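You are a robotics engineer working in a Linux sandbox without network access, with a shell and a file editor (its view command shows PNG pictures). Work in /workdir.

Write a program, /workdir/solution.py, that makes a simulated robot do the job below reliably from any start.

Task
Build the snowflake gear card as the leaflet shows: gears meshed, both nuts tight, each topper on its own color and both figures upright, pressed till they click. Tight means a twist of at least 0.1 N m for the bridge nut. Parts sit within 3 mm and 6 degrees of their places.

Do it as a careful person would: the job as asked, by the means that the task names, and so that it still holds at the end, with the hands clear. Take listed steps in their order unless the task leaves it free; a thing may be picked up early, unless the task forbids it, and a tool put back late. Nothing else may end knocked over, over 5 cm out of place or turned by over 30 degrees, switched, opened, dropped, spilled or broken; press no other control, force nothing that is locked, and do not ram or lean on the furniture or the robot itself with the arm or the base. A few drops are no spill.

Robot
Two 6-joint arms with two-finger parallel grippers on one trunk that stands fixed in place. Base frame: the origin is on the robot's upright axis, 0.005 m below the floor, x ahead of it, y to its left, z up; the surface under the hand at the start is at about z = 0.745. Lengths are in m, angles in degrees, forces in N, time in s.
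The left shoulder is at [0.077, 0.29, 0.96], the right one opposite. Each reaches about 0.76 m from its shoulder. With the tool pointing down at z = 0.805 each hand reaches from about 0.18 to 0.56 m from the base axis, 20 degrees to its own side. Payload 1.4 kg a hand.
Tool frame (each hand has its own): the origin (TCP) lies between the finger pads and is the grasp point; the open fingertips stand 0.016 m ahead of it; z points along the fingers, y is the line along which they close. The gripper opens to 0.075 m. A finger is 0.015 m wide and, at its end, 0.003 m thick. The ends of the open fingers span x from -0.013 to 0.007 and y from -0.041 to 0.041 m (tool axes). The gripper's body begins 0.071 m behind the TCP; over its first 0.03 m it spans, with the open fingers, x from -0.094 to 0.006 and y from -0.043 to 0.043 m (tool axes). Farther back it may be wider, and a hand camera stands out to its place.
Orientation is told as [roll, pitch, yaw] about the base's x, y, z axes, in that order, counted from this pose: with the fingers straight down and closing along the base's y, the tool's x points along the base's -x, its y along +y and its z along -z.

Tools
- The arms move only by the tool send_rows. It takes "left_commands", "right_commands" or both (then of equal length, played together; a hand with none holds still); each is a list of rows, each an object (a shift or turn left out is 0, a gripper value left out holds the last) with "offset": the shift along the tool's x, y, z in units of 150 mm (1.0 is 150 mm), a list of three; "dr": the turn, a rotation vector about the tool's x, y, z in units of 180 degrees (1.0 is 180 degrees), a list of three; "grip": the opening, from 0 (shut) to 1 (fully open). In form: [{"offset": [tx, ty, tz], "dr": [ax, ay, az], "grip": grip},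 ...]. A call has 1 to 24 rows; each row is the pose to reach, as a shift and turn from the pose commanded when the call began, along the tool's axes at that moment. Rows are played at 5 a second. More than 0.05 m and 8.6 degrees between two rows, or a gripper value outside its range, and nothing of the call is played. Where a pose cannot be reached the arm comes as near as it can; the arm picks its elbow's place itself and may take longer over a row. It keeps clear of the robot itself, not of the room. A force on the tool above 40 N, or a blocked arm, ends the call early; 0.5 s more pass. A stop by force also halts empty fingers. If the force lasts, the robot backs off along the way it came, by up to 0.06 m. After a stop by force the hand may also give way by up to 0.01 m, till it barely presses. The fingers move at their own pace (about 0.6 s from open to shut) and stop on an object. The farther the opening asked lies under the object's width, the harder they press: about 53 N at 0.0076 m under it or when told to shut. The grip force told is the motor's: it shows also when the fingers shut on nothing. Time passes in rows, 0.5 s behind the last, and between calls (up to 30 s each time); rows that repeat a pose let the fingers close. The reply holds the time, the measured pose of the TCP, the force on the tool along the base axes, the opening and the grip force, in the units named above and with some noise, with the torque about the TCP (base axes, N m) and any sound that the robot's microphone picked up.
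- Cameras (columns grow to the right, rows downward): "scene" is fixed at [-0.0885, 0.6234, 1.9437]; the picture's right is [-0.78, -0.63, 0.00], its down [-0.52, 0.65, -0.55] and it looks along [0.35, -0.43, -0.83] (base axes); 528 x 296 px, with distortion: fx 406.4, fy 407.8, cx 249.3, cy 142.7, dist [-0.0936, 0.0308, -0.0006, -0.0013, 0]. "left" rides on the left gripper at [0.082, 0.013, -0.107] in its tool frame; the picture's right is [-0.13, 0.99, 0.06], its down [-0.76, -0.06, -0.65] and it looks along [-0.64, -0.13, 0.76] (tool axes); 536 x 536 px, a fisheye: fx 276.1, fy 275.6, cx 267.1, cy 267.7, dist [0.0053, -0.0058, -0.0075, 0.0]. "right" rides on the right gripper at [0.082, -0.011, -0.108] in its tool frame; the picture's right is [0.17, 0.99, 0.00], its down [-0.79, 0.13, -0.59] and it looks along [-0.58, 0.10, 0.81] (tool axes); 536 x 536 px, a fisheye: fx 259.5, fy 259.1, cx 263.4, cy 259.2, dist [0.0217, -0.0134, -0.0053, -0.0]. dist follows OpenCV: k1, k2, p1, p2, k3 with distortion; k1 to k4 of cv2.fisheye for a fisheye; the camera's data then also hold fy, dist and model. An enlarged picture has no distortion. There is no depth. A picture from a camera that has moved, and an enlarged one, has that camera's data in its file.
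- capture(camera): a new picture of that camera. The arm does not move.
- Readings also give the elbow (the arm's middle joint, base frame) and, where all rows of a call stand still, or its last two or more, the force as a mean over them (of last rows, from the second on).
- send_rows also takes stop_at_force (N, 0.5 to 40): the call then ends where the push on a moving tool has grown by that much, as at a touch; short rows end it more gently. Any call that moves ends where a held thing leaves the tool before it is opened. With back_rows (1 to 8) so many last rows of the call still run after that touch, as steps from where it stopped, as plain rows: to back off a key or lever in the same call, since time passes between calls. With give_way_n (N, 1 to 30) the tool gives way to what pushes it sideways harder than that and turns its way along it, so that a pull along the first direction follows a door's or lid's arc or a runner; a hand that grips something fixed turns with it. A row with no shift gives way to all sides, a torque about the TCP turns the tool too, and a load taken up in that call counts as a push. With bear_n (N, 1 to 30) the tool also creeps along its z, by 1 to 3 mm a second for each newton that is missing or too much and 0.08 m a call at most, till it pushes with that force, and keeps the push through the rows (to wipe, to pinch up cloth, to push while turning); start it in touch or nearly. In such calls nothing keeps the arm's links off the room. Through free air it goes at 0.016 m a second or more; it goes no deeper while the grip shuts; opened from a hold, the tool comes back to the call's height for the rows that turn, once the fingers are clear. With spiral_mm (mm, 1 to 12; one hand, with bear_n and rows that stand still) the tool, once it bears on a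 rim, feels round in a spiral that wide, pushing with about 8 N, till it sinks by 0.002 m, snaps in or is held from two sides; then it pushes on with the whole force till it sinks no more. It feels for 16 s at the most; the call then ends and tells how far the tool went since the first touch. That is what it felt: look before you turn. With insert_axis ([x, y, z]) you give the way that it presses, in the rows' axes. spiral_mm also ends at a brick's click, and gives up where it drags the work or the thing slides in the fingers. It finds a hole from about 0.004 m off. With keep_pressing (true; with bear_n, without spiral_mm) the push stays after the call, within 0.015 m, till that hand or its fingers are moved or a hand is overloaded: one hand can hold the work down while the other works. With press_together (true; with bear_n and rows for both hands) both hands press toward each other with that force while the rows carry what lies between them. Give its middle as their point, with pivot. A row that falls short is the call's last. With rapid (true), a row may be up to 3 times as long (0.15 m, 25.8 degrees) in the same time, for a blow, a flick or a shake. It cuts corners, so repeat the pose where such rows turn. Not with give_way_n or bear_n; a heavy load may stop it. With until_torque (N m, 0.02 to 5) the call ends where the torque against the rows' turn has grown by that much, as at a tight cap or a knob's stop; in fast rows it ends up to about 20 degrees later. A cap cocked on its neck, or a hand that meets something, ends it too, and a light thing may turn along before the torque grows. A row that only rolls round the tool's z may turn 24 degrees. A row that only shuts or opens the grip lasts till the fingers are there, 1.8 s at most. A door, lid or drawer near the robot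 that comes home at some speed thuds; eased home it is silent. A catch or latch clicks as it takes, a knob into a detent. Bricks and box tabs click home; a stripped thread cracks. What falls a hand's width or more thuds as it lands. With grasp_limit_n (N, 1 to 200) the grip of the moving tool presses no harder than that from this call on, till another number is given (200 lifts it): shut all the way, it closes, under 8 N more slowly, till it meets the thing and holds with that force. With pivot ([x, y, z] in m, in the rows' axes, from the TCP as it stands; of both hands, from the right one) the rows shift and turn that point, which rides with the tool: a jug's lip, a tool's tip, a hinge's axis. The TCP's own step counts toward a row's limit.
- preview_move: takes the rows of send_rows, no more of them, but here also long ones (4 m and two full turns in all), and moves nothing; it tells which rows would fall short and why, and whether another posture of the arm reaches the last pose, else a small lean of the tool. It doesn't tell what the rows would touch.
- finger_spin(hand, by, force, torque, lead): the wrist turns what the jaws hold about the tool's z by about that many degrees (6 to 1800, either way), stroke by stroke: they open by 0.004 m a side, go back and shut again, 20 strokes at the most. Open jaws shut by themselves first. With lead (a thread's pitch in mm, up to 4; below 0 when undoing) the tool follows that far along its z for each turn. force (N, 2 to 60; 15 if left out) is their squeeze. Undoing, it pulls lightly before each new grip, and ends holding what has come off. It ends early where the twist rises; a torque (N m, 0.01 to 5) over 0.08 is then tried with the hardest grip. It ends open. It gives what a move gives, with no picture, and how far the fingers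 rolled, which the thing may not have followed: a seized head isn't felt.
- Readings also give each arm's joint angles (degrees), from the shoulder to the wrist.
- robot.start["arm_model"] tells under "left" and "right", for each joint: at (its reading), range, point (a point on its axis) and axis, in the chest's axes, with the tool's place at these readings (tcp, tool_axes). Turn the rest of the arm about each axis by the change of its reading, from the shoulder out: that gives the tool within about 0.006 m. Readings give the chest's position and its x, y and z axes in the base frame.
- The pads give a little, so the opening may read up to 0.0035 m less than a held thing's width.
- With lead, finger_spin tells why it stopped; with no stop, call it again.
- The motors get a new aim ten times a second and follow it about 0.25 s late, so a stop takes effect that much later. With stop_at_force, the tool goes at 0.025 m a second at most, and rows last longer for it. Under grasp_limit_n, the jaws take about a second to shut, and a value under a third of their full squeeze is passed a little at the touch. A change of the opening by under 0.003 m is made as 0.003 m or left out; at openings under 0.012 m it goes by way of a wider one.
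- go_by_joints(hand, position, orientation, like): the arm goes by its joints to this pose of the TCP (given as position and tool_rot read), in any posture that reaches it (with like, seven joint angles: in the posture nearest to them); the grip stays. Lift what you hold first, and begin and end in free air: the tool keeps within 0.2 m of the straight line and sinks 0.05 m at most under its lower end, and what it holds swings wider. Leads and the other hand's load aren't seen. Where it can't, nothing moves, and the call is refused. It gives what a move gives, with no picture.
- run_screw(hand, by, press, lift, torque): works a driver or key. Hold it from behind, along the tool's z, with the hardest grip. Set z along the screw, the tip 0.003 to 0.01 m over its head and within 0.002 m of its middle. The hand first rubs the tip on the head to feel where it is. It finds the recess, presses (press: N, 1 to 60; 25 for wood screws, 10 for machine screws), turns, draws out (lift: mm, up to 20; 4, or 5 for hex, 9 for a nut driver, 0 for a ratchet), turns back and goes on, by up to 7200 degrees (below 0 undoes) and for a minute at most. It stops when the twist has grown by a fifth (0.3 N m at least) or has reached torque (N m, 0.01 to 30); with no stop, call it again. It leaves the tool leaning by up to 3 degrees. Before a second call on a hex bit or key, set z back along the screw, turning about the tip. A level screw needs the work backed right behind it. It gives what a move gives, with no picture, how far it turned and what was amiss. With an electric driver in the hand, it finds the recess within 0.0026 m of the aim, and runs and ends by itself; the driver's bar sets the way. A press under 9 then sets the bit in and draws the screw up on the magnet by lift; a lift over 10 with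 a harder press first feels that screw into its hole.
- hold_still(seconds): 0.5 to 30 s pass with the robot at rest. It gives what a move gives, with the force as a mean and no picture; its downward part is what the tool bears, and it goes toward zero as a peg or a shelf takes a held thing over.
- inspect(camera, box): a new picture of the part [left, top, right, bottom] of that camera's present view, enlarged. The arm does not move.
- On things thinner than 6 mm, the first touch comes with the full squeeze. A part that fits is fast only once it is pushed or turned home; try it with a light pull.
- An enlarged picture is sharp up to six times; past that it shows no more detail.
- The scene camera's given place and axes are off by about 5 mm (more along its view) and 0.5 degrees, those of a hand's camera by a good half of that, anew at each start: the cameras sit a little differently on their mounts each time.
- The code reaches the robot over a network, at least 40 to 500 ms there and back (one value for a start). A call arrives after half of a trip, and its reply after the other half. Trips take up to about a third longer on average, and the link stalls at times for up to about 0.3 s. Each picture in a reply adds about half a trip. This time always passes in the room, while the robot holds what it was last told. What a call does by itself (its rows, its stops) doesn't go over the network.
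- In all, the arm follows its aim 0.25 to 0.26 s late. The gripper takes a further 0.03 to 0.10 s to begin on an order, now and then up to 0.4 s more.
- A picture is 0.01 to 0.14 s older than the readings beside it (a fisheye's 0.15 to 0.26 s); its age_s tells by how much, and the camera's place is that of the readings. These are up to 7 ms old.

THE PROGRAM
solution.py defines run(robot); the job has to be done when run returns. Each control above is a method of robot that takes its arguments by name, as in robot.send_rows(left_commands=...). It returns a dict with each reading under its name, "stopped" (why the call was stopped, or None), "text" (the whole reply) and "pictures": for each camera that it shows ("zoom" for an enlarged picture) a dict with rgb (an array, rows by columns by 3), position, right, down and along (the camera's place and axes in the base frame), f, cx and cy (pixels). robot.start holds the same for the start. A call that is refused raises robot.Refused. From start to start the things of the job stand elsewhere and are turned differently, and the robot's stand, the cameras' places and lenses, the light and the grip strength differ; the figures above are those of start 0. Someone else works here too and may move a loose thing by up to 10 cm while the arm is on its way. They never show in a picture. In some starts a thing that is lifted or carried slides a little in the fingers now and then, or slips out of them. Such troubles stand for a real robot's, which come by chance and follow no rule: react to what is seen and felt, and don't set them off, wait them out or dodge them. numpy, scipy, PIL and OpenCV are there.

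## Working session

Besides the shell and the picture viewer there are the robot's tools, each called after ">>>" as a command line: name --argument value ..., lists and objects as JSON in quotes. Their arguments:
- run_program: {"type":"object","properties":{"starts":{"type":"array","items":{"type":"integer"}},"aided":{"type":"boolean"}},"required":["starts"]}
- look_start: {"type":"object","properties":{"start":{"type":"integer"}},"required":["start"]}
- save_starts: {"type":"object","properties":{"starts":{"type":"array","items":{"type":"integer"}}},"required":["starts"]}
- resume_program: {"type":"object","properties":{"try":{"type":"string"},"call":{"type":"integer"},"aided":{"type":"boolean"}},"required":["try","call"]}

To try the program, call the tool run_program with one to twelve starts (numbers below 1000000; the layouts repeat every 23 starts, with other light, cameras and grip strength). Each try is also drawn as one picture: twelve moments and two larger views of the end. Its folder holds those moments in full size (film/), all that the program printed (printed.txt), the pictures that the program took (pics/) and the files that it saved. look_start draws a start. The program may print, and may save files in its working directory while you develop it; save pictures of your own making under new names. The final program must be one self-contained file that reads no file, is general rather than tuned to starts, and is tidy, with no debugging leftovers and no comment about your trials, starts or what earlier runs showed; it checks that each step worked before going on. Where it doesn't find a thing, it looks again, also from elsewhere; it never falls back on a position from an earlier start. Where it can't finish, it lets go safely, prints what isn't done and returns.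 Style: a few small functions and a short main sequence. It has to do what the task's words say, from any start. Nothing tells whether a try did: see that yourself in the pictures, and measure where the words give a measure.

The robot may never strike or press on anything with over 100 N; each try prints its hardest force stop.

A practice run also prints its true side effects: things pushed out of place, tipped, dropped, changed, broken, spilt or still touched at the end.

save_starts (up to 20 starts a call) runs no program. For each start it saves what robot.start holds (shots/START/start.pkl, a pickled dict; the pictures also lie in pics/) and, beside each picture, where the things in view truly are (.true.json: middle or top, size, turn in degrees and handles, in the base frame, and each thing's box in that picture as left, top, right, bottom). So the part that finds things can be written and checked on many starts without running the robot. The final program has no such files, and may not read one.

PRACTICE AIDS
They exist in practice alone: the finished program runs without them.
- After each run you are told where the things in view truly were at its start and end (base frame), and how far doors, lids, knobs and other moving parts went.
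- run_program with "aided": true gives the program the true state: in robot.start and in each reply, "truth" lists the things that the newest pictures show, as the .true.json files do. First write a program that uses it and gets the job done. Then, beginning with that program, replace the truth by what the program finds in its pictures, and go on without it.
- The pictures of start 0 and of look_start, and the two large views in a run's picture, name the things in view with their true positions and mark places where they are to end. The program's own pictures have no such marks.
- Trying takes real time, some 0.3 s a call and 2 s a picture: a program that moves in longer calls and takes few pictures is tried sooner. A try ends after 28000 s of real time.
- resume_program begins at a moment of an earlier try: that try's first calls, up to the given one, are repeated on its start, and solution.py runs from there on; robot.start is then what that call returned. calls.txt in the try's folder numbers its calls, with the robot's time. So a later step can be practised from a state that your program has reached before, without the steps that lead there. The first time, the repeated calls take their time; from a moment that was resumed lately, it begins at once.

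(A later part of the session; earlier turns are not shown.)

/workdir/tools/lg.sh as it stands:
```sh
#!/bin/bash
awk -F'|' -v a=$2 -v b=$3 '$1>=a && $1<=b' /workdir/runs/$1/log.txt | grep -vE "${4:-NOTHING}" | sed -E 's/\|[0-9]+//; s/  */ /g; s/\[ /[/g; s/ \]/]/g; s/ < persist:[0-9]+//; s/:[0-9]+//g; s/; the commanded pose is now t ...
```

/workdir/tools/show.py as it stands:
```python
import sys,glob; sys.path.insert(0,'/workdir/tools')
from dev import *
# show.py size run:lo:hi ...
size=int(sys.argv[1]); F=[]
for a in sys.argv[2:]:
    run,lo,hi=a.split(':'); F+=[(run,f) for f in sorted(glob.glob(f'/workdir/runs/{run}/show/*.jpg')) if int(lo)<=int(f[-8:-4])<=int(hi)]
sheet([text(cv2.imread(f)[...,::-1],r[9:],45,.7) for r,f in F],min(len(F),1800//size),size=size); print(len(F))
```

>>> run_program --starts '[104,105,106,107,108,109,110,111,112,113,114,115]'

```text
start 104: the program ran to its end; ended at 2004 s after 982 calls; force stops 0; side effects: gear nut0 on the floor; picture: runs/040_start104/film.png
truly, at the start (base frame, m): red gear middle [0.304, 0.059, 0.765], turned -157.0 degrees; green gear middle [0.326, 0.273, 0.764], turned -24.0 degrees; yellow gear middle [0.236, 0.202, 0.763], turned -141.0 degrees; blue gear middle [0.534, 0.209, 0.765], turned 113.0 degrees; pink gear middle [0.509, 0.147, 0.765], turned -130.0 degrees; teal gear middle [0.356, 0.194, 0.765], turned -130.0 degrees; steel spacer middle [0.399, 0.247, 0.759], turned 81.0 degrees; steel spacer middle [0.325, -0.073, 0.759], turned 178.0 degrees; white bridge strip middle [0.258, -0.144, 0.763], turned -90.0 degrees; red snowflake topper middle [0.327, -0.252, 0.764], turned -32.0 degrees; green snowflake topper middle [0.532, -0.262, 0.759], turned 132.0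 degrees; yellow snowflake topper middle [0.522, -0.317, 0.759], turned -114.0 degrees; blue snowflake topper middle [0.525, -0.057, 0.759], turned -155.0 degrees; pink snowflake topper middle [0.198, -0.363, 0.753], turned -104.0 degrees; teal snowflake topper middle [0.544, -0.098, 0.759], turned -72.0 degrees; bridge nut middle [0.272, -0.389, 0.759], turned 85.0 degrees
truly, at the end (base frame, m): red gear middle [0.473, -0.006, 0.771], turned 167.0 degrees; green gear middle [0.454, -0.038, 0.771], turned -137.0 degrees; yellow gear middle [0.468, -0.073, 0.771], turned -169.0 degrees; blue gear middle [0.45, -0.107, 0.771], turned 66.0 degrees; pink gear middle [0.462, -0.145, 0.771], turned -149.0 degrees; teal gear middle [0.444, -0.177, 0.771], turned -167.0 degrees; white bridge strip middle [0.458, -0.093, 0.773], turned -94.0 degrees; red snowflake topper middle [0.473, -0.006, 0.789], turned -9.0 degrees; green snowflake topper middle [0.454, -0.038, 0.784], turned 100.0 degrees; yellow snowflake topper middle [0.468, -0.073, 0.784], turned 11.0 degrees; blue snowflake topper middle [0.45, -0.107, 0.784], turned 166.0 degrees; pink snowflake topper middle [0.463, -0.145, 0.784], turned -9.0 degrees; teal snowflake topper middle [0.444, -0.177, 0.784], turned -129.0 degrees; bridge nut middle [0.198, -0.421, 0.756], turned 61.0 degrees; gingerbread figure middle [0.399, -0.004, 0.764], turned -94.0 degrees; cocoa mug figure middle [0.387, -0.172, 0.764], turned -95.0 degrees
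given up the part cannot be taken
given up 
given up the part cannot be taken
given up 
The card is built.

start 105: the program ran to its end; ended at 1721 s after 927 calls; force stops 0; side effects: none; picture: runs/040_start105/film.png
truly, at the start (base frame, m): red gear middle [0.487, 0.348, 0.745], turned 170.0 degrees; green gear middle [0.349, 0.311, 0.751], turned -67.0 degrees; yellow gear middle [0.496, 0.257, 0.751], turned 177.0 degrees; blue gear middle [0.601, 0.273, 0.751], turned 103.0 degrees; pink gear middle [0.266, 0.231, 0.751], turned 120.0 degrees; teal gear middle [0.47, 0.175, 0.751], turned -175.0 degrees; steel spacer middle [0.398, 0.298, 0.744], turned 11.0 degrees; steel spacer middle [0.287, -0.22, 0.744], turned -141.0 degrees; white bridge strip middle [0.331, -0.054, 0.75], turned -85.0 degrees; red snowflake topper middle [0.274, -0.326, 0.75], turned 16.0 degrees; green snowflake topper middle [0.56, -0.34, 0.744], turned -10.0 degrees; yellow snowflake topper middle [0.507, -0.341, 0.744], turned 62.0 degrees; blue snowflake topper middle [0.555, -0.252, 0.744], turned 156.0 degrees; pink snowflake topper middle [0.577, -0.137, 0.744], turned 46.0 degrees; teal snowflake topper middle [0.371, -0.311, 0.744], turned -145.0 degrees; bridge nut middle [0.385, -0.381, 0.738], turned 121.0 degrees
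truly, at the end (base frame, m): green gear middle [0.5, 0.044, 0.757], turned -47.0 degrees; yellow gear middle [0.517, 0.008, 0.757], turned 136.0 degrees; blue gear middle [0.501, -0.03, 0.757], turned 51.0 degrees; pink gear middle [0.518, -0.07, 0.757], turned 132.0 degrees; teal gear middle [0.501, -0.105, 0.757], turned 150.0 degrees; white bridge strip middle [0.509, -0.014, 0.759], turned -90.0 degrees; red snowflake topper middle [0.517, 0.079, 0.777], turned 145.0 degrees; green snowflake topper middle [0.5, 0.045, 0.771], turned 41.0 degrees; yellow snowflake topper middle [0.517, 0.008, 0.771], turned 96.0 degrees; blue snowflake topper middle [0.501, -0.03, 0.771], turned -174.0 degrees; pink snowflake topper middle [0.518, -0.07, 0.771], turned 76.0 degrees; teal snowflake topper middle [0.501, -0.105, 0.771], turned -144.0 degrees; bridge nut middle [0.51, -0.149, 0.768], turned 167.0 degrees; bridge nut middle [0.508, 0.121, 0.768], turned 136.0 degrees; gingerbread figure middle [0.438, 0.075, 0.75], turned -89.0 degrees; cocoa mug figure middle [0.44, -0.105, 0.75], turned -90.0 degrees
The card is built.

start 106: the program ran to its end; ended at 1715 s after 1061 calls; force stops 0; side effects: none; picture: runs/040_start106/film.png
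truly, at the start (base frame, m): red gear middle [0.389, 0.48, 0.754], turned -20.0 degrees; green gear middle [0.299, 0.45, 0.754], turned 175.0 degrees; yellow gear middle [0.547, 0.288, 0.754], turned 28.0 degrees; blue gear middle [0.465, 0.462, 0.754], turned 73.0 degrees; pink gear middle [0.242, 0.173, 0.754], turned 170.0 degrees; teal gear middle [0.406, 0.387, 0.754], turned -23.0 degrees; steel spacer middle [0.365, 0.077, 0.748], turned -66.0 degrees; steel spacer middle [0.342, 0.182, 0.748], turned 20.0 degrees; white bridge strip middle [0.294, -0.16, 0.744], turned -102.0 degrees; red snowflake topper middle [0.258, 0.063, 0.753], turned 125.0 degrees; green snowflake topper middle [0.535, 0.184, 0.748], turned -38.0 degrees; yellow snowflake topper middle [0.517, -0.058, 0.748], turned -124.0 degrees; blue snowflake topper middle [0.55, -0.174, 0.748], turned -131.0 degrees; pink snowflake topper middle [0.384, -0.205, 0.748], turned 165.0 degrees; teal snowflake topper middle [0.558, 0.037, 0.748], turned -107.0 degrees; bridge nut middle [0.239, 0.097, 0.748], turned -112.0 degrees
truly, at the end (base frame, m): green gear middle [0.464, 0.188, 0.76], turned 83.0 degrees; blue gear middle [0.468, 0.12, 0.76], turned 33.0 degrees; pink gear middle [0.485, 0.085, 0.76], turned -169.0 degrees; teal gear middle [0.472, 0.053, 0.76], turned -112.0 degrees; steel spacer middle [0.482, 0.014, 0.754], turned -98.0 degrees; white bridge strip middle [0.475, 0.136, 0.762], turned -87.0 degrees; red snowflake topper middle [0.478, 0.22, 0.778], turned -142.0 degrees; green snowflake topper middle [0.464, 0.187, 0.773], turned -67.0 degrees; yellow snowflake topper middle [0.481, 0.155, 0.773], turned -102.0 degrees; blue snowflake topper middle [0.468, 0.12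, 0.773], turned -82.0 degrees; pink snowflake topper middle [0.485, 0.085, 0.773], turned 178.0 degrees; teal snowflake topper middle [0.472, 0.053, 0.773], turned -127.0 degrees; bridge nut middle [0.468, 0.257, 0.769], turned 96.0 degrees; bridge nut middle [0.482, 0.014, 0.769], turned -142.0 degrees; gingerbread figure middle [0.407, 0.213, 0.753], turned -86.0 degrees; cocoa mug figure middle [0.416, 0.05, 0.753], turned -87.0 degrees
The card is built.

start 107: the program ran to its end; ended at 2231 s after 1142 calls; force stops 0; side effects: none; picture: runs/040_start107/film.png
truly, at the start (base frame, m): red gear middle [0.452, 0.228, 0.765], turned -159.0 degrees; green gear middle [0.476, 0.263, 0.765], turned -39.0 degrees; yellow gear middle [0.564, 0.311, 0.759], turned 13.0 degrees; blue gear middle [0.649, 0.207, 0.765], turned 38.0 degrees; pink gear middle [0.643, 0.005, 0.765], turned -147.0 degrees; teal gear middle [0.398, 0.194, 0.765], turned 65.0 degrees; steel spacer middle [0.628, 0.308, 0.753], turned 125.0 degrees; steel spacer middle [0.354, -0.273, 0.759], turned -102.0 degrees; white bridge strip middle [0.384, 0.005, 0.762], turned 83.0 degrees; red snowflake topper middle [0.36, -0.207, 0.764], turned 173.0 degrees; green snowflake topper middle [0.621, -0.146, 0.758], turned -120.0 degrees; yellow snowflake topper middle [0.612, -0.275, 0.758], turned -132.0 degrees; blue snowflake topper middle [0.344, -0.357, 0.758], turned -109.0 degrees; pink snowflake topper middle [0.633, -0.063, 0.758], turned -48.0 degrees; teal snowflake topper middle [0.556, -0.357, 0.758], turned 86.0 degrees; bridge nut middle [0.475, -0.311, 0.759], turned 11.0 degrees
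truly, at the end (base frame, m): green gear middle [0.552, -0.001, 0.771], turned -49.0 degrees; yellow gear middle [0.567, -0.035, 0.771], turned -16.0 degrees; blue gear middle [0.55, -0.069, 0.771], turned 9.0 degrees; pink gear middle [0.566, -0.106, 0.771], turned -146.0 degrees; teal gear middle [0.55, -0.139, 0.771], turned 30.0 degrees; steel spacer middle [0.557, -0.18, 0.764], turned -145.0 degrees; white bridge strip middle [0.559, -0.054, 0.772], turned -91.0 degrees; red snowflake topper middle [0.568, 0.032, 0.789], turned 169.0 degrees; green snowflake topper middle [0.552, 0.0, 0.783], turned -111.0 degrees; yellow snowflake topper middle [0.567, -0.035, 0.783], turned -91.0 degrees; blue snowflake topper middle [0.55, -0.069, 0.783], turned -36.0 degrees; pink snowflake topper middle [0.566, -0.106, 0.783], turned -51.0 degrees; teal snowflake topper middle [0.549, -0.139, 0.783], turned 104.0 degrees; bridge nut middle [0.557, -0.179, 0.78], turned -115.0 degrees; bridge nut middle [0.561, 0.071, 0.78], turned -172.0 degrees; gingerbread figure middle [0.495, 0.03, 0.764], turned -90.0 degrees
The card is built.

start 108: the program ran to its end; ended at 2057 s after 1188 calls; force stops 0; side effects: none; picture: runs/040_start108/film.png
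truly, at the start (base frame, m): red gear middle [0.313, 0.264, 0.746], turned 25.0 degrees; green gear middle [0.416, 0.19, 0.749], turned -41.0 degrees; yellow gear middle [0.526, 0.337, 0.743], turned 19.0 degrees; blue gear middle [0.664, 0.312, 0.746], turned 17.0 degrees; pink gear middle [0.606, 0.15, 0.749], turned 68.0 degrees; teal gear middle [0.425, 0.258, 0.749], turned -29.0 degrees; steel spacer middle [0.349, 0.295, 0.743], turned -1.0 degrees; steel spacer middle [0.514, -0.237, 0.743], turned 78.0 degrees; white bridge strip middle [0.387, -0.031, 0.748], turned 91.0 degrees; red snowflake topper middle [0.338, -0.245, 0.748], turned -16.0 degrees; green snowflake topper middle [0.573, -0.338, 0.742], turned -103.0 degrees; yellow snowflake topper middle [0.623, -0.167, 0.742], turned 42.0 degrees; blue snowflake topper middle [0.655, -0.331, 0.742], turned 97.0 degrees; pink snowflake topper middle [0.328, -0.207, 0.737], turned 75.0 degrees; teal snowflake topper middle [0.718, -0.268, 0.737], turned 87.0 degrees; bridge nut middle [0.434, 0.012, 0.743], turned 178.0 degrees
truly, at the end (base frame, m): red gear middle [0.557, 0.05, 0.754], turned 72.0 degrees; green gear middle [0.542, 0.018, 0.754], turned -43.0 degrees; yellow gear middle [0.558, -0.013, 0.754], turned -14.0 degrees; blue gear middle [0.545, -0.047, 0.754], turned -9.0 degrees; pink gear middle [0.561, -0.082, 0.754], turned 53.0 degrees; teal gear middle [0.547, -0.113, 0.754], turned -64.0 degrees; white bridge strip middle [0.552, -0.032, 0.756], turned -88.0 degrees; red snowflake topper middle [0.557, 0.05, 0.772], turned -43.0 degrees; green snowflake topper middle [0.542, 0.018, 0.766], turned -28.0 degrees; yellow snowflake topper middle [0.558, -0.013, 0.766], turned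 76.0 degrees; blue snowflake topper middle [0.545, -0.047, 0.766], turned 122.0 degrees; pink snowflake topper middle [0.56, -0.082, 0.766], turned 37.0 degrees; teal snowflake topper middle [0.547, -0.113, 0.766], turned 112.0 degrees; bridge nut middle [0.555, -0.151, 0.763], turned 121.0 degrees; bridge nut middle [0.548, 0.086, 0.763], turned 123.0 degrees; gingerbread figure middle [0.487, 0.045, 0.748], turned -88.0 degrees
The card is built.

start 109: the program ran to its end; ended at 2537 s after 1484 calls; force stops 0; side effects: none; picture: runs/040_start109/film.png
truly, at the start (base frame, m): red gear middle [0.619, 0.291, 0.752], turned 162.0 degrees; green gear middle [0.609, 0.063, 0.752], turned 6.0 degrees; yellow gear middle [0.341, 0.208, 0.752], turned 161.0 degrees; blue gear middle [0.475, 0.125, 0.752], turned 174.0 degrees; pink gear middle [0.588, 0.225, 0.752], turned -77.0 degrees; teal gear middle [0.343, 0.1, 0.752], turned -33.0 degrees; steel spacer middle [0.274, -0.037, 0.74], turned 106.0 degrees; steel spacer middle [0.475, -0.406, 0.746], turned -119.0 degrees; white bridge strip middle [0.322, -0.324, 0.748], turned -100.0 degrees; red snowflake topper middle [0.331, -0.052, 0.751], turned 152.0 degrees; green snowflake topper middle [0.497, -0.319, 0.746], turned 49.0 degrees; yellow snowflake topper middle [0.635, -0.385, 0.74], turned -6.0 degrees; blue snowflake topper middle [0.418, -0.389, 0.746], turned 7.0 degrees; pink snowflake topper middle [0.542, -0.308, 0.746], turned 130.0 degrees; teal snowflake topper middle [0.593, -0.288, 0.746], turned 2.0 degrees; bridge nut middle [0.402, 0.026, 0.746], turned 137.0 degrees
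truly, at the end (base frame, m): red gear middle [0.532, 0.026, 0.758], turned 136.0 degrees; green gear middle [0.515, -0.006, 0.758], turned -7.0 degrees; yellow gear middle [0.529, -0.041, 0.758], turned 163.0 degrees; blue gear middle [0.511, -0.076, 0.758], turned 147.0 degrees; pink gear middle [0.525, -0.115, 0.758], turned -121.0 degrees; teal gear middle [0.507, -0.147, 0.758], turned -70.0 degrees; white bridge strip middle [0.52, -0.061, 0.76], turned -93.0 degrees; red snowflake topper middle [0.532, 0.026, 0.777], turned 127.0 degrees; green snowflake topper middle [0.515, -0.006, 0.771], turned 102.0 degrees; yellow snowflake topper middle [0.529, -0.041, 0.771], turned 27.0 degrees; blue snowflake topper middle [0.511, -0.076, 0.771], turned 47.0 degrees; pink snowflake topper middle [0.525, -0.114, 0.771], turned 162.0 degrees; teal snowflake topper middle [0.507, -0.147, 0.771], turned 22.0 degrees; bridge nut middle [0.526, 0.066, 0.768], turned -56.0 degrees; bridge nut middle [0.48, -0.183, 0.758], turned 0.0 degrees; gingerbread figure middle [0.458, 0.027, 0.752], turned -92.0 degrees
given up the part is not where it was
given up 
The card is built.

start 110: the program ran to its end; ended at 2584 s after 1226 calls; force stops 0; side effects: none; picture: runs/040_start110/film.png
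truly, at the start (base frame, m): red gear middle [0.315, 0.445, 0.757], turned 156.0 degrees; green gear middle [0.39, 0.462, 0.757], turned -93.0 degrees; yellow gear middle [0.48, 0.335, 0.757], turned -38.0 degrees; blue gear middle [0.546, 0.43, 0.757], turned -83.0 degrees; pink gear middle [0.566, 0.252, 0.757], turned 6.0 degrees; teal gear middle [0.273, 0.373, 0.757], turned 52.0 degrees; steel spacer middle [0.396, 0.378, 0.75], turned 110.0 degrees; steel spacer middle [0.261, -0.235, 0.744], turned 4.0 degrees; white bridge strip middle [0.311, 0.083, 0.755], turned -97.0 degrees; red snowflake topper middle [0.282, -0.162, 0.755], turned -120.0 degrees; green snowflake topper middle [0.566, -0.116, 0.75], turned -170.0 degrees; yellow snowflake topper middle [0.58, -0.142, 0.75], turned -68.0 degrees; blue snowflake topper middle [0.492, -0.191, 0.75], turned -137.0 degrees; pink snowflake topper middle [0.39, -0.189, 0.75], turned -138.0 degrees; teal snowflake topper middle [0.574, 0.068, 0.75], turned -160.0 degrees; bridge nut middle [0.257, -0.031, 0.75], turned -145.0 degrees
truly, at the end (base frame, m): green gear middle [0.473, 0.189, 0.763], turned -153.0 degrees; yellow gear middle [0.491, 0.153, 0.763], turned -134.0 degrees; blue gear middle [0.474, 0.115, 0.763], turned -129.0 degrees; pink gear middle [0.492, 0.075, 0.763], turned -62.0 degrees; teal gear middle [0.475, 0.04, 0.763], turned -41.0 degrees; steel spacer middle [0.484, -0.004, 0.756], turned -45.0 degrees; white bridge strip middle [0.482, 0.131, 0.765], turned -89.0 degrees; red snowflake topper middle [0.49, 0.224, 0.783], turned -29.0 degrees; green snowflake topper middle [0.473, 0.189, 0.777], turned -164.0 degrees; yellow snowflake topper middle [0.491, 0.153, 0.777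], turned 16.0 degrees; blue snowflake topper middle [0.474, 0.115, 0.777], turned -94.0 degrees; pink snowflake topper middle [0.492, 0.075, 0.777], turned -125.0 degrees; teal snowflake topper middle [0.475, 0.04, 0.777], turned -169.0 degrees; bridge nut middle [0.481, 0.266, 0.773], turned -62.0 degrees; bridge nut middle [0.484, -0.003, 0.773], turned 154.0 degrees; gingerbread figure middle [0.411, 0.22, 0.756], turned -89.0 degrees
The card is built.

start 111: the program ran to its end; ended at 2439 s after 1231 calls; force stops 0; side effects: none; picture: runs/040_start111/film.png
truly, at the start (base frame, m): red gear middle [0.331, -0.012, 0.75], turned -49.0 degrees; green gear middle [0.507, 0.154, 0.75], turned 128.0 degrees; yellow gear middle [0.551, 0.276, 0.75], turned 59.0 degrees; blue gear middle [0.647, 0.261, 0.75], turned 74.0 degrees; pink gear middle [0.642, -0.014, 0.75], turned -39.0 degrees; teal gear middle [0.346, 0.215, 0.75], turned -78.0 degrees; steel spacer middle [0.441, -0.126, 0.744], turned -104.0 degrees; steel spacer middle [0.339, -0.268, 0.744], turned 160.0 degrees; white bridge strip middle [0.395, -0.067, 0.749], turned 85.0 degrees; red snowflake topper middle [0.335, 0.04, 0.749], turned 114.0 degrees; green snowflake topper middle [0.629, -0.082, 0.744], turned 140.0 degrees; yellow snowflake topper middle [0.643, -0.19, 0.744], turned -107.0 degrees; blue snowflake topper middle [0.54, -0.232, 0.744], turned -93.0 degrees; pink snowflake topper middle [0.625, -0.345, 0.744], turned 145.0 degrees; teal snowflake topper middle [0.612, -0.285, 0.744], turned -74.0 degrees; bridge nut middle [0.442, -0.253, 0.744], turned -18.0 degrees
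truly, at the end (base frame, m): red gear middle [0.569, 0.016, 0.756], turned -23.0 degrees; green gear middle [0.551, -0.015, 0.756], turned 71.0 degrees; yellow gear middle [0.564, -0.05, 0.756], turned 15.0 degrees; blue gear middle [0.545, -0.084, 0.756], turned 45.0 degrees; pink gear middle [0.559, -0.122, 0.756], turned -10.0 degrees; teal gear middle [0.54, -0.153, 0.756], turned -120.0 degrees; white bridge strip middle [0.555, -0.069, 0.758], turned -94.0 degrees; red snowflake topper middle [0.569, 0.016, 0.774], turned 81.0 degrees; green snowflake topper middle [0.551, -0.015, 0.769], turned -169.0 degrees; yellow snowflake topper middle [0.564, -0.05, 0.769], turned -89.0 degrees; blue snowflake topper middle [0.545, -0.084, 0.769], turned -144.0 degrees; pink snowflake topper middle [0.558, -0.122, 0.769], turned 171.0 degrees; teal snowflake topper middle [0.54, -0.153, 0.769], turned -59.0 degrees; bridge nut middle [0.564, 0.055, 0.766], turned 97.0 degrees; bridge nut middle [0.545, -0.193, 0.765], turned 114.0 degrees; gingerbread figure middle [0.496, 0.019, 0.749], turned -94.0 degrees
The card is built.

start 112: the program ran to its end; ended at 1933 s after 1015 calls; force stops 0; side effects: none; picture: runs/040_start112/film.png
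truly, at the start (base frame, m): red gear middle [0.289, 0.225, 0.761], turned 83.0 degrees; green gear middle [0.612, 0.357, 0.764], turned 60.0 degrees; yellow gear middle [0.495, 0.447, 0.764], turned -11.0 degrees; blue gear middle [0.428, 0.343, 0.764], turned -100.0 degrees; pink gear middle [0.63, 0.191, 0.764], turned -22.0 degrees; teal gear middle [0.423, 0.43, 0.764], turned -97.0 degrees; steel spacer middle [0.34, 0.346, 0.758], turned -106.0 degrees; steel spacer middle [0.534, -0.184, 0.758], turned 159.0 degrees; white bridge strip middle [0.403, 0.105, 0.763], turned -90.0 degrees; red snowflake topper middle [0.469, -0.197, 0.763], turned -64.0 degrees; green snowflake topper middle [0.574, -0.215, 0.757], turned -12.0 degrees; yellow snowflake topper middle [0.648, -0.113, 0.757], turned -175.0 degrees; blue snowflake topper middle [0.632, -0.053, 0.757], turned 102.0 degrees; pink snowflake topper middle [0.319, 0.035, 0.757], turned -131.0 degrees; teal snowflake topper middle [0.694, -0.207, 0.752], turned 37.0 degrees; bridge nut middle [0.324, -0.201, 0.758], turned -75.0 degrees
truly, at the end (base frame, m): red gear middle [0.547, 0.207, 0.771], turned 140.0 degrees; green gear middle [0.531, 0.172, 0.771], turned 39.0 degrees; yellow gear middle [0.55, 0.136, 0.771], turned -72.0 degrees; blue gear middle [0.535, 0.099, 0.771], turned -128.0 degrees; pink gear middle [0.553, 0.06, 0.771], turned -32.0 degrees; teal gear middle [0.537, 0.025, 0.771], turned -161.0 degrees; steel spacer middle [0.537, 0.247, 0.764], turned -154.0 degrees; steel spacer middle [0.547, -0.018, 0.764], turned 173.0 degrees; white bridge strip middle [0.542, 0.115, 0.772], turned -88.0 degrees; red snowflake topper middle [0.547, 0.207, 0.79], turned 13.0 degrees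; green snowflake topper middle [0.531, 0.172, 0.784], turned 52.0 degrees; yellow snowflake topper middle [0.55, 0.136, 0.784], turned -153.0 degrees; blue snowflake topper middle [0.535, 0.099, 0.784], turned 102.0 degrees; pink snowflake topper middle [0.553, 0.06, 0.784], turned -123.0 degrees; teal snowflake topper middle [0.538, 0.025, 0.784], turned 67.0 degrees; bridge nut middle [0.547, -0.018, 0.781], turned -166.0 degrees
The card is built.

start 113: the program ran to its end; ended at 1904 s after 1072 calls; force stops 0; side effects: none; picture: runs/040_start113/film.png
truly, at the start (base frame, m): red gear middle [0.541, 0.402, 0.756], turned 175.0 degrees; green gear middle [0.524, 0.262, 0.762], turned 87.0 degrees; yellow gear middle [0.619, 0.134, 0.762], turned -158.0 degrees; blue gear middle [0.477, 0.199, 0.762], turned 116.0 degrees; pink gear middle [0.324, 0.22, 0.762], turned 6.0 degrees; teal gear middle [0.319, 0.297, 0.762], turned 38.0 degrees; steel spacer middle [0.304, 0.163, 0.755], turned -37.0 degrees; steel spacer middle [0.431, -0.294, 0.755], turned -179.0 degrees; white bridge strip middle [0.363, 0.0, 0.761], turned 96.0 degrees; red snowflake topper middle [0.375, -0.371, 0.755], turned -33.0 degrees; green snowflake topper middle [0.583, -0.313, 0.755], turned 91.0 degrees; yellow snowflake topper middle [0.584, -0.225, 0.755], turned 172.0 degrees; blue snowflake topper middle [0.498, -0.286, 0.755], turned -174.0 degrees; pink snowflake topper middle [0.624, -0.267, 0.755], turned -126.0 degrees; teal snowflake topper middle [0.611, 0.021, 0.755], turned -97.0 degrees; bridge nut middle [0.418, -0.178, 0.755], turned -176.0 degrees
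truly, at the end (base frame, m): green gear middle [0.522, 0.054, 0.768], turned 81.0 degrees; yellow gear middle [0.538, 0.02, 0.768], turned 166.0 degrees; blue gear middle [0.524, -0.016, 0.768], turned 91.0 degrees; pink gear middle [0.54, -0.052, 0.768], turned 23.0 degrees; teal gear middle [0.525, -0.085, 0.768], turned 55.0 degrees; white bridge strip middle [0.531, 0.0, 0.769], turned -89.0 degrees; red snowflake topper middle [0.537, 0.087, 0.786], turned 41.0 degrees; green snowflake topper middle [0.522, 0.054, 0.781], turned 146.0 degrees; yellow snowflake topper middle [0.538, 0.02, 0.781], turned -159.0 degrees; blue snowflake topper middle [0.524, -0.016, 0.781], turned -139.0 degrees; pink snowflake topper middle [0.54, -0.052, 0.781], turned -104.0 degrees; teal snowflake topper middle [0.525, -0.085, 0.781], turned -114.0 degrees; bridge nut middle [0.534, -0.126, 0.777], turned 150.0 degrees; bridge nut middle [0.528, 0.125, 0.777], turned 87.0 degrees; gingerbread figure middle [0.464, 0.082, 0.761], turned -89.0 degrees; cocoa mug figure middle [0.467, -0.086, 0.761], turned -89.0 degrees
The card is built.

start 114: the program ran to its end; ended at 2048 s after 983 calls; force stops 0; side effects: none; picture: runs/040_start114/film.png
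truly, at the start (base frame, m): red gear middle [0.389, 0.241, 0.756], turned -144.0 degrees; green gear middle [0.411, 0.138, 0.756], turned -157.0 degrees; yellow gear middle [0.239, 0.127, 0.756], turned -3.0 degrees; blue gear middle [0.633, 0.183, 0.75], turned 91.0 degrees; pink gear middle [0.532, 0.103, 0.756], turned 130.0 degrees; teal gear middle [0.345, 0.124, 0.756], turned 141.0 degrees; steel spacer middle [0.331, 0.167, 0.749], turned -99.0 degrees; steel spacer middle [0.342, -0.391, 0.749], turned -59.0 degrees; white bridge strip middle [0.258, -0.067, 0.755], turned 87.0 degrees; red snowflake topper middle [0.224, -0.271, 0.755], turned -65.0 degrees; green snowflake topper middle [0.425, -0.41, 0.749], turned 101.0 degrees; yellow snowflake topper middle [0.24, -0.352, 0.749], turned -103.0 degrees; blue snowflake topper middle [0.428, -0.35, 0.749], turned 117.0 degrees; pink snowflake topper middle [0.51, -0.179, 0.749], turned 43.0 degrees; teal snowflake topper middle [0.494, -0.244, 0.749], turned -90.0 degrees; bridge nut middle [0.261, -0.293, 0.749], turned 43.0 degrees
truly, at the end (base frame, m): green gear middle [0.434, -0.019, 0.762], turned -179.0 degrees; yellow gear middle [0.449, -0.055, 0.762], turned 13.0 degrees; blue gear middle [0.43, -0.09, 0.762], turned 47.0 degrees; pink gear middle [0.444, -0.13, 0.762], turned 129.0 degrees; teal gear middle [0.426, -0.162, 0.762], turned 122.0 degrees; white bridge strip middle [0.439, -0.076, 0.764], turned -94.0 degrees; red snowflake topper middle [0.453, 0.014, 0.781], turned 27.0 degrees; green snowflake topper middle [0.434, -0.019, 0.775], turned 176.0 degrees; yellow snowflake topper middle [0.449, -0.055, 0.775], turned -69.0 degrees; blue snowflake topper middle [0.43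, -0.09, 0.775], turned 136.0 degrees; pink snowflake topper middle [0.444, -0.13, 0.775], turned -33.0 degrees; teal snowflake topper middle [0.426, -0.163, 0.775], turned 166.0 degrees; bridge nut middle [0.447, 0.054, 0.772], turned -136.0 degrees; bridge nut middle [0.407, 0.129, 0.749], turned -5.0 degrees; gingerbread figure middle [0.377, 0.015, 0.755], turned -93.0 degrees; cocoa mug figure middle [0.367, -0.158, 0.755], turned -94.0 degrees
given up index -73 is out of bounds for axis 0 with size 72
given up 
The card is built.

start 115: the program ran to its end; ended at 2529 s after 1264 calls; force stops 0; side effects: none; picture: runs/040_start115/film.png
truly, at the start (base frame, m): red gear middle [0.393, 0.148, 0.764], turned 86.0 degrees; green gear middle [0.304, 0.402, 0.764], turned 102.0 degrees; yellow gear middle [0.456, 0.251, 0.764], turned 113.0 degrees; blue gear middle [0.593, 0.381, 0.764], turned 57.0 degrees; pink gear middle [0.535, 0.237, 0.764], turned 17.0 degrees; teal gear middle [0.435, 0.361, 0.764], turned -36.0 degrees; steel spacer middle [0.416, 0.417, 0.751], turned -76.0 degrees; steel spacer middle [0.462, -0.218, 0.757], turned -163.0 degrees; white bridge strip middle [0.342, -0.079, 0.761], turned -84.0 degrees; red snowflake topper middle [0.424, -0.196, 0.763], turned -26.0 degrees; green snowflake topper middle [0.6, 0.055, 0.757], turned -173.0 degrees; yellow snowflake topper middle [0.362, 0.095, 0.757], turned -108.0 degrees; blue snowflake topper middle [0.535, -0.215, 0.757], turned 169.0 degrees; pink snowflake topper middle [0.588, -0.033, 0.757], turned 84.0 degrees; teal snowflake topper middle [0.601, -0.239, 0.757], turned -85.0 degrees; bridge nut middle [0.416, -0.253, 0.757], turned -5.0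 degrees
truly, at the end (base frame, m): red gear middle [0.532, 0.143, 0.77], turned 103.0 degrees; green gear middle [0.513, 0.109, 0.77], turned 12.0 degrees; yellow gear middle [0.527, 0.071, 0.77], turned 72.0 degrees; blue gear middle [0.507, 0.034, 0.77], turned 5.0 degrees; pink gear middle [0.522, -0.007, 0.77], turned -11.0 degrees; teal gear middle [0.502, -0.04, 0.77], turned -70.0 degrees; steel spacer middle [0.526, 0.184, 0.763], turned -170.0 degrees; steel spacer middle [0.508, -0.084, 0.763], turned -142.0 degrees; white bridge strip middle [0.517, 0.051, 0.772], turned -94.0 degrees; red snowflake topper middle [0.532, 0.142, 0.79], turned -34.0 degrees; green snowflake topper middle [0.512, 0.108, 0.784], turned -174.0 degrees; yellow snowflake topper middle [0.527, 0.071, 0.784], turned -74.0 degrees; blue snowflake topper middle [0.507, 0.034, 0.784], turned -144.0 degrees; pink snowflake topper middle [0.521, -0.006, 0.784], turned 96.0 degrees; teal snowflake topper middle [0.502, -0.04, 0.784], turned -49.0 degrees; bridge nut middle [0.508, -0.084, 0.78], turned 123.0 degrees
The card is built.
```

```bash
cd /workdir; rm -rf runs/040*/pics; for r in $(ls -d runs/040_start* | sort -V); do echo "## $(basename $r) $(stat -c %y $r/log.txt | cut -c12-16)"; awk '/=== STEP/{s=$4} /TROUBLE|Traceback|REFUSED|Error|TEXT (stopped|heard)|SUSPECT|PICK nut on|GIVEN|SURVEY/ && !/torque grew|heard: snap$/ && s!=""{print "["s"]",$0}' $r/log.txt | sed -E 's/\|[0-9]+//; s/ < (persist|fit_part|seek|clear_the_way|fetch|F):[0-9]+//g; s/:[0-9]+//g; s/; the commanded pose is now the measured one//; s/  */ /g; s/the part//; s/None //; s/\.[0-9]+//g; s/TROUBLE/T/' | cut -c1-110 | head -28; done
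```

```text
## 040_start104 09:55
[0] 112 T 0 sight < examine < fit_gear  is not where it was
[9] 365 TEXT heard: thud
[9] 365 T 0 knock dropped
[9] 366 TEXT heard: thud
[9] 379 T 1 sight < examine  is not where it was
[9] 390 T 2 take  cannot be taken
[9] 401 T 3 take  cannot be taken
[9] 412 T 4 take  cannot be taken
[9] 423 T 5 take  cannot be taken
[9] 434 T 6 take  cannot be taken
[9] 445 T 7 take  cannot be taken
[9] 456 T 8 take  cannot be taken
[9] 467 T 9 take  cannot be taken
[9] 478 T 10 take  cannot be taken
[9] 489 T 11 take  cannot be taken
[9] 497 GIVEN UP  cannot be taken
[10] 505 GIVEN UP 
[11] 516 T 0 take  cannot be taken
[11] 527 T 1 take  cannot be taken
[11] 538 T 2 take  cannot be taken
[11] 549 T 3 take  cannot be taken
[11] 560 T 4 take  cannot be taken
[11] 571 T 5 take  cannot be taken
[11] 582 T 6 take  cannot be taken
[11] 593 T 7 take  cannot be taken
[11] 604 T 8 take  cannot be taken
[11] 615 T 9 take  cannot be taken
[11] 626 T 10 take  cannot be taken
## 040_start105 10:14
[9] 347 T 0 knock dropped
[9] 361 T 1 sight < examine  is not where it was
[11] 527 T 0 knock dropped
[11] 541 T 1 sight < examine  is not where it was
[11] 552 T 2 sight < examine  lies another way up
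[11] 563 PICK nut on its face 5 right lean 35 roll 0 [ 439 -223 742]
[11] 582 PICK nut on its rim 3 right lean 20 roll 0 [ 473 -320 743 ]
## 040_start106 10:23
[4] 204 T 0 sight < examine < fit_gear  is not where it was
[9] 358 TEXT heard: thud
[9] 362 T 0 knock dropped
[9] 375 T 1 sight < examine  is not where it was
[11] 539 T 0 knock dropped
[11] 554 T 1 sight < examine  is not where it was
[11] 612 SURVEY [] {} ['teal', 'pink', 'green', 'blue', 'red', 'yellow']
[11] 614 T 2 sight < examine  lies another way up
[11] 628 PICK nut on its rim 4 right lean 25 roll 0 [459 -38 747]
## 040_start107 10:31
[9] 342 T 0 knock dropped
[9] 356 T 1 sight < examine  is not where it was
[9] 368 T 2 sight < examine  lies another way up
[9] 380 PICK nut on its face 5 left lean 35 roll 0 [ 436 -118 754]
[9] 400 PICK nut on its rim 3 left lean 20 roll 0 [447 193 754]
[9] 422 T 3 sight < examine  is not where it was
[11] 658 T 0 knock dropped
[11] 672 T 1 sight < examine  is not where it was
[11] 730 SURVEY [] {'nut': -1} ['green', 'teal', 'yellow', 'blue', 'pink', 'red']
[11] 730 SUSPECT 312 [ 260 -325 752]
[11] 737 SUSPECT 412 [ 530 -254 757]
[11] 743 PICK nut on its rim 14 right lean 30 roll 0 [ 526 -257 755]
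## 040_start108 10:22
[6] 269 T 0 straddle < take  has moved
[6] 281 T 1 sight < examine  is not where it was
[8] 355 TEXT stopped in row 6 (right hand): the held thing left the tool
[8] 357 T 0 play < follow < glide < lift < lift stopped in row 6 (right hand): the held thing left the tool
[9] 418 T 0 knock dropped
[9] 431 T 1 sight < examine  is not where it was
[9] 443 T 2 sight < examine  lies another way up
[9] 455 PICK nut on its face 12 left lean -30 roll 0 [467 33 743]
[9] 457 T 3 sight < straddle < take < relay < stand_up  lies another way up
[9] 469 T 4 sight < examine  lies another way up
[9] 481 PICK nut on its face 14 right lean 35 roll 0 [467 33 743]
[9] 503 T 5 sight < examine < stand_up  lies another way up
[11] 713 T 0 knock dropped
[11] 727 T 1 sight < examine  is not where it was
[11] 739 T 2 sight < examine  lies another way up
[11] 750 PICK nut on its face 7 right lean 40 roll 0 [ 550 -174 739]
[11] 767 PICK nut on its rim 2 right lean 20 roll 0 [ 385 -301 744]
## 040_start109 10:17
[9] 378 T 0 knock dropped
[9] 391 T 1 sight < examine  is not where it was
[11] 589 T 0 knock dropped
[11] 603 T 1 sight < examine  is not where it was
[11] 661 SURVEY [] {} ['teal', 'blue', 'pink', 'green', 'yellow', 'red']
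[11] 666 T 2 sight < examine  is not where it was
[11] 724 SURVEY [('nut', None)] {} ['teal', 'blue', 'pink', 'green', 'yellow', 'red']
[11] 729 T 3 sight < examine  is not where it was
[11] 787 SURVEY [('nut', None)] {} ['teal', 'blue', 'pink', 'green', 'yellow', 'red']
[11] 792 T 4 sight < examine  is not where it was
[11] 850 SURVEY [] {} ['teal', 'blue', 'green', 'pink', 'yellow', 'red']
[11] 855 T 5 sight < examine  is not where it was
[11] 913 SURVEY [('topper', 'blue'), ('nut', None)] {'topper': 1} ['teal', 'blue', 'green', 'pink', 'yellow', 
[11] 918 T 6 sight < examine  is not where it was
[11] 976 SURVEY [('nut', None), ('topper', 'blue')] {'topper': 1} ['teal', 'blue', 'green', 'pink', 'yellow', 
[11] 981 T 7 sight < examine  is not where it was
[11] 1039 SURVEY [('topper', 'blue')] {'topper': 1} ['teal', 'green', 'blue', 'pink', 'yellow', 'red', 'blue']
[11] 1044 T 8 sight < examine  is not where it was
[11] 1102 SURVEY [('nut', None), ('topper', 'blue')] {'topper': 1} ['teal', 'green', 'pink', 'blue', 'yellow',
[11] 1107 T 9 sight < examine  is not where it was
[11] 1165 SURVEY [('topper', 'blue')] {'topper': 1} ['teal', 'pink', 'blue', 'green', 'yellow', 'red', 'blue']
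[11] 1170 T 10 sight < examine  is not where it was
[11] 1228 SURVEY [('topper', 'blue')] {'topper': 1} ['teal', 'pink', 'green', 'blue', 'yellow', 'red', 'blue']
[11] 1233 T 11 sight < examine  is not where it was
[11] 1241 GIVEN UP  is not where it was
[12] 1249 GIVEN UP 
## 040_start110 10:46
[4] 249 T 0 sight < examine < fit_gear  is not where it was
[9] 390 T 0 play < follow < swing < swing < travel < carry < knock out of reach
[9] 427 T 1 knock dropped
[9] 440 T 2 sight < examine  is not where it was
[11] 619 T 0 knock dropped
[11] 633 T 1 sight < examine  is not where it was
[11] 644 T 2 sight < examine  lies another way up
[11] 660 T 3 sight < examine < set_aside < stand_up  is not where it was
[11] 672 T 4 sight < examine  lies another way up
[11] 683 PICK nut on its face 6 right lean 35 roll 0 [355 -56 745]
[11] 703 T 5 sight < examine < stand_up  is not where it was
[11] 761 SURVEY [] {'nut': -1} ['teal', 'yellow', 'green', 'blue', 'red', 'pink']
[11] 761 SUSPECT 340 [ 461 -132 749 ]
[11] 771 PICK nut on its rim 3 right lean 20 roll 0 [ 459 -136 745 ]
## 040_start111 10:41
[1] 137 T 0 sight < examine < fit_gear  is not where it was
[9] 367 T 0 knock dropped
[9] 381 T 1 sight < examine  is not where it was
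[11] 620 TEXT stopped in row 15 (right hand): the arm was blocked
[11] 622 T 0 play < follow < swing < swing < travel < carry < knock stopped in row 15 (right hand): the arm wa
[11] 661 T 1 knock dropped
[11] 676 T 2 sight < examine  is not where it was
[11] 689 T 3 sight < examine  lies another way up
[11] 702 PICK nut on its face 6 left lean 35 roll 0 [386 -34 747]
[11] 726 T 4 sight < examine < stand_up  is not where it was
[11] 785 SURVEY [] {'nut': -1} ['yellow', 'green', 'teal', 'pink', 'red', 'blue']
[11] 785 SUSPECT 300 [376 57 759]
[11] 793 SUSPECT 224 [398 197 749 ]
[11] 797 PICK nut on its rim 4 left lean -15 roll 0 [397 192 747]
## 040_start112 10:23
[9] 351 T 0 knock dropped
[9] 364 T 1 sight < examine  is not where it was
[11] 510 T 0 knock dropped
[11] 524 T 1 sight < examine  is not where it was
[11] 535 T 2 sight < examine  lies another way up
[11] 546 PICK nut on its face 6 left lean 40 roll 0 [ 350 -168 753]
[11] 565 PICK nut on its rim 3 left lean 25 roll 0 [380 385 755]
## 040_start113 10:24
[9] 339 T 0 knock dropped
[9] 353 T 1 sight < examine  is not where it was
[11] 557 SURVEY [] {'nut': -1} ['teal', 'yellow', 'pink', 'green', 'blue', 'red']
[11] 557 SUSPECT 284 [ 437 -152 762]
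[11] 567 PICK nut on its rim 2 right lean 25 roll 0 [ 437 -153 760]
[11] 598 T 0 knock dropped
[11] 612 T 1 sight < examine  is not where it was
[11] 623 T 2 sight < examine  lies another way up
[11] 634 PICK nut on its face 5 right lean 35 roll 0 [ 395 -238 759 ]
[11] 650 TEXT stopped in row 6 (right hand): the held thing left the tool
[11] 652 T 3 play < follow < swing < swing < travel < carry < put_down < relay < stand_up stopped in row 6 (ri
[11] 665 T 4 sight < examine < stand_up  is not where it was
## 040_start114 10:14
[9] 345 TEXT heard: thud
[9] 346 T 0 knock dropped
[9] 360 T 1 sight < examine  is not where it was
[9] 371 T 2 sight < examine  lies another way up
[9] 382 PICK nut on its face 6 right lean 35 roll 0 [ 356 -260 744]
[9] 401 PICK nut on its rim 8 right lean 20 roll 0 [ 331 -342 746]
[11] 568 T 0 knock dropped
[11] 582 T 1 sight < examine  is not where it was
[11] 640 SURVEY [] {'nut': -1} ['teal', 'pink', 'yellow', 'green', 'blue', 'red']
[11] 640 SUSPECT 372 [ 343 -253 749]
[11] 649 PICK nut on its rim 4 right lean -15 roll 0 [ 343 -256 746]
[11] 663 GIVEN UP index -73 is out of bounds for axis 0 with size 72
[12] 672 GIVEN UP 
[13] 682 T 0 sight < examine < stand_up  lies another way up
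## 040_start115 10:33
[9] 391 T 0 knock dropped
[9] 404 T 1 sight < examine  is not where it was
[9] 417 T 2 sight < straddle < take  lies another way up
[9] 428 PICK nut on its face 5 left lean 35 roll 0 [435 63 760]
[9] 448 T 3 sight < examine < stand_up  is not where it was
[11] 648 SURVEY [] {'nut': -1} ['teal', 'pink', 'blue', 'green', 'yellow', 'red']
[11] 648 SUSPECT 308 [428 331 757]
[11] 656 SUSPECT 364 [245 311 752]
[11] 663 SUSPECT 144 [502 -45 793]
[11] 675 SUSPECT 136 [243 214 752]
[11] 684 SUSPECT 136 [520 -13 793]
[11] 696 SUSPECT 132 [527 137 792]
[11] 758 SURVEY [] {'nut': -1} ['pink', 'blue', 'green', 'teal', 'red', 'yellow']
[11] 758 SUSPECT 380 [432 325 758]
[11] 766 PICK nut on its rim 2 left lean 20 roll 0 [430 327 755]
[11] 786 T 0 sight < examine  is not where it was
[11] 800 T 1 sight < straddle < take < knock  is not where it was
[11] 824 T 2 knock dropped
[11] 837 T 3 sight < examine  is not where it was
[11] 848 T 4 sight < examine  lies another way up
[11] 859 PICK nut on its face 6 left lean 35 roll 0 [472 174 759]
[11] 878 T 5 sight < examine < stand_up  is not where it was
```

```bash
cd /workdir; tools/lg.sh 040_start110 683 703 "  at |card" | tail -7;  tools/lg.sh 040_start111 702 726 "  at |card" | tail -7; tools/lg.sh 040_start115 428 448 "  at |card" | tail -7; tools/lg.sh 040_start105 563 582 "  at |card" | tail -8; python tools/show.py 200 040_start110:690:703 040_start111:712:726 040_start115:436:448 040_start115:866:878 040_start105:570:582 040_start112:553:565 040_start108:490:503 040_start109:664:666 040_start109:727:729 040_start104:350:392 040_start114:649:663
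```

```text
694 track 0.78 6 [0.66 0.05 -0.01] [0.05 0.2 0.] tilt 79.6
694 seen [0.34 -3.56 21.] [0.32 -0.23 -0.55]
695 lower 25 [3.07 0.64 2.75] bias [-0. -0. -2.]
697 track 0.71 7 [2.62 -1.86 -2.86] [-9.47 2.99 0.58] tilt 89.8
698 TIPPING [4.23 4.5 4.6 4.66] [484.83 -133.01 743.87] yaw 17
701 track 0.38 12 [5.26 -2.32 -2.27] [-0.15 7.92 179.02] tilt 5.1 nut 0.20 face 0.22 rim 0.38
703 TROUBLE 5 sight < examine < clear_the_way < stand_up < seek < fit_part the part is not where it was
721 TEXT stops so far: 1
721 TIPPING [4.46 4.71 4.72 4.87] [391.65 190.63 745.02] yaw 146
722 TEXT stops so far: 1
723 TEXT stops so far: 1
724 track 0.52 16 [6.24 1.73 1.85] [-0.03 0.23 -170.07] tilt 0.2 nut 0.31 face 0.17 rim 0.52
725 TEXT stops so far: 1
726 TROUBLE 4 sight < examine < clear_the_way < stand_up < seek < fit_part the part is not where it was
439 track 0.76 6 [0.01 -0.03 -0.07] [0.15 -0.01 -0.] tilt 79.5
439 seen [-0.32 -1.84 20.96] [-0.15 -0.67 0.04]
440 lower 25 [-0.31 0.71 1.28] bias [-0. -0. -2.]
442 track 0.69 7 [1.61 2.59 -2.32] [9.07 4.9 0.63] tilt 90.0
443 TIPPING [3.3 3.51 3.91 3.93] [404.74 297.61 753.54] yaw 177
446 track 0.48 16 [-5.36 1.12 2.16] [0.03 0.2 179.59] tilt 0.1 nut 0.12 face 0.19 rim 0.48
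448 TROUBLE 3 sight < examine < clear_the_way < stand_up < seek < fit_part the part is not where it was
576 track 0.84 6 [-0.44 0.18 0.17] [-0.2 0.06 0.] tilt 79.5
576 seen [1.14 -0.5 22.54] [0.26 -0.63 -0.03]
577 lower 25 [-0.49 -0.9 0.27] bias [-0. -0. -2.]
579 track 0.20 6 [-0.42 -7.32 -5.29] [69.02 -39.39 -0.] tilt 0.0
580 TIPPING [3.09 3.35 3.36 3.49] [320.2 -289.74 742.01] yaw 16
582 track 0.77 6 [2.94 -2.61 1.69] [-0.12 0.47 -0.79] tilt 0.5
582 WAY nut on its rim 3.1 inf
582 PICK nut on its rim None 3.1 right lean 20 roll 0 [473.46 -320.75 743.7]
44
```

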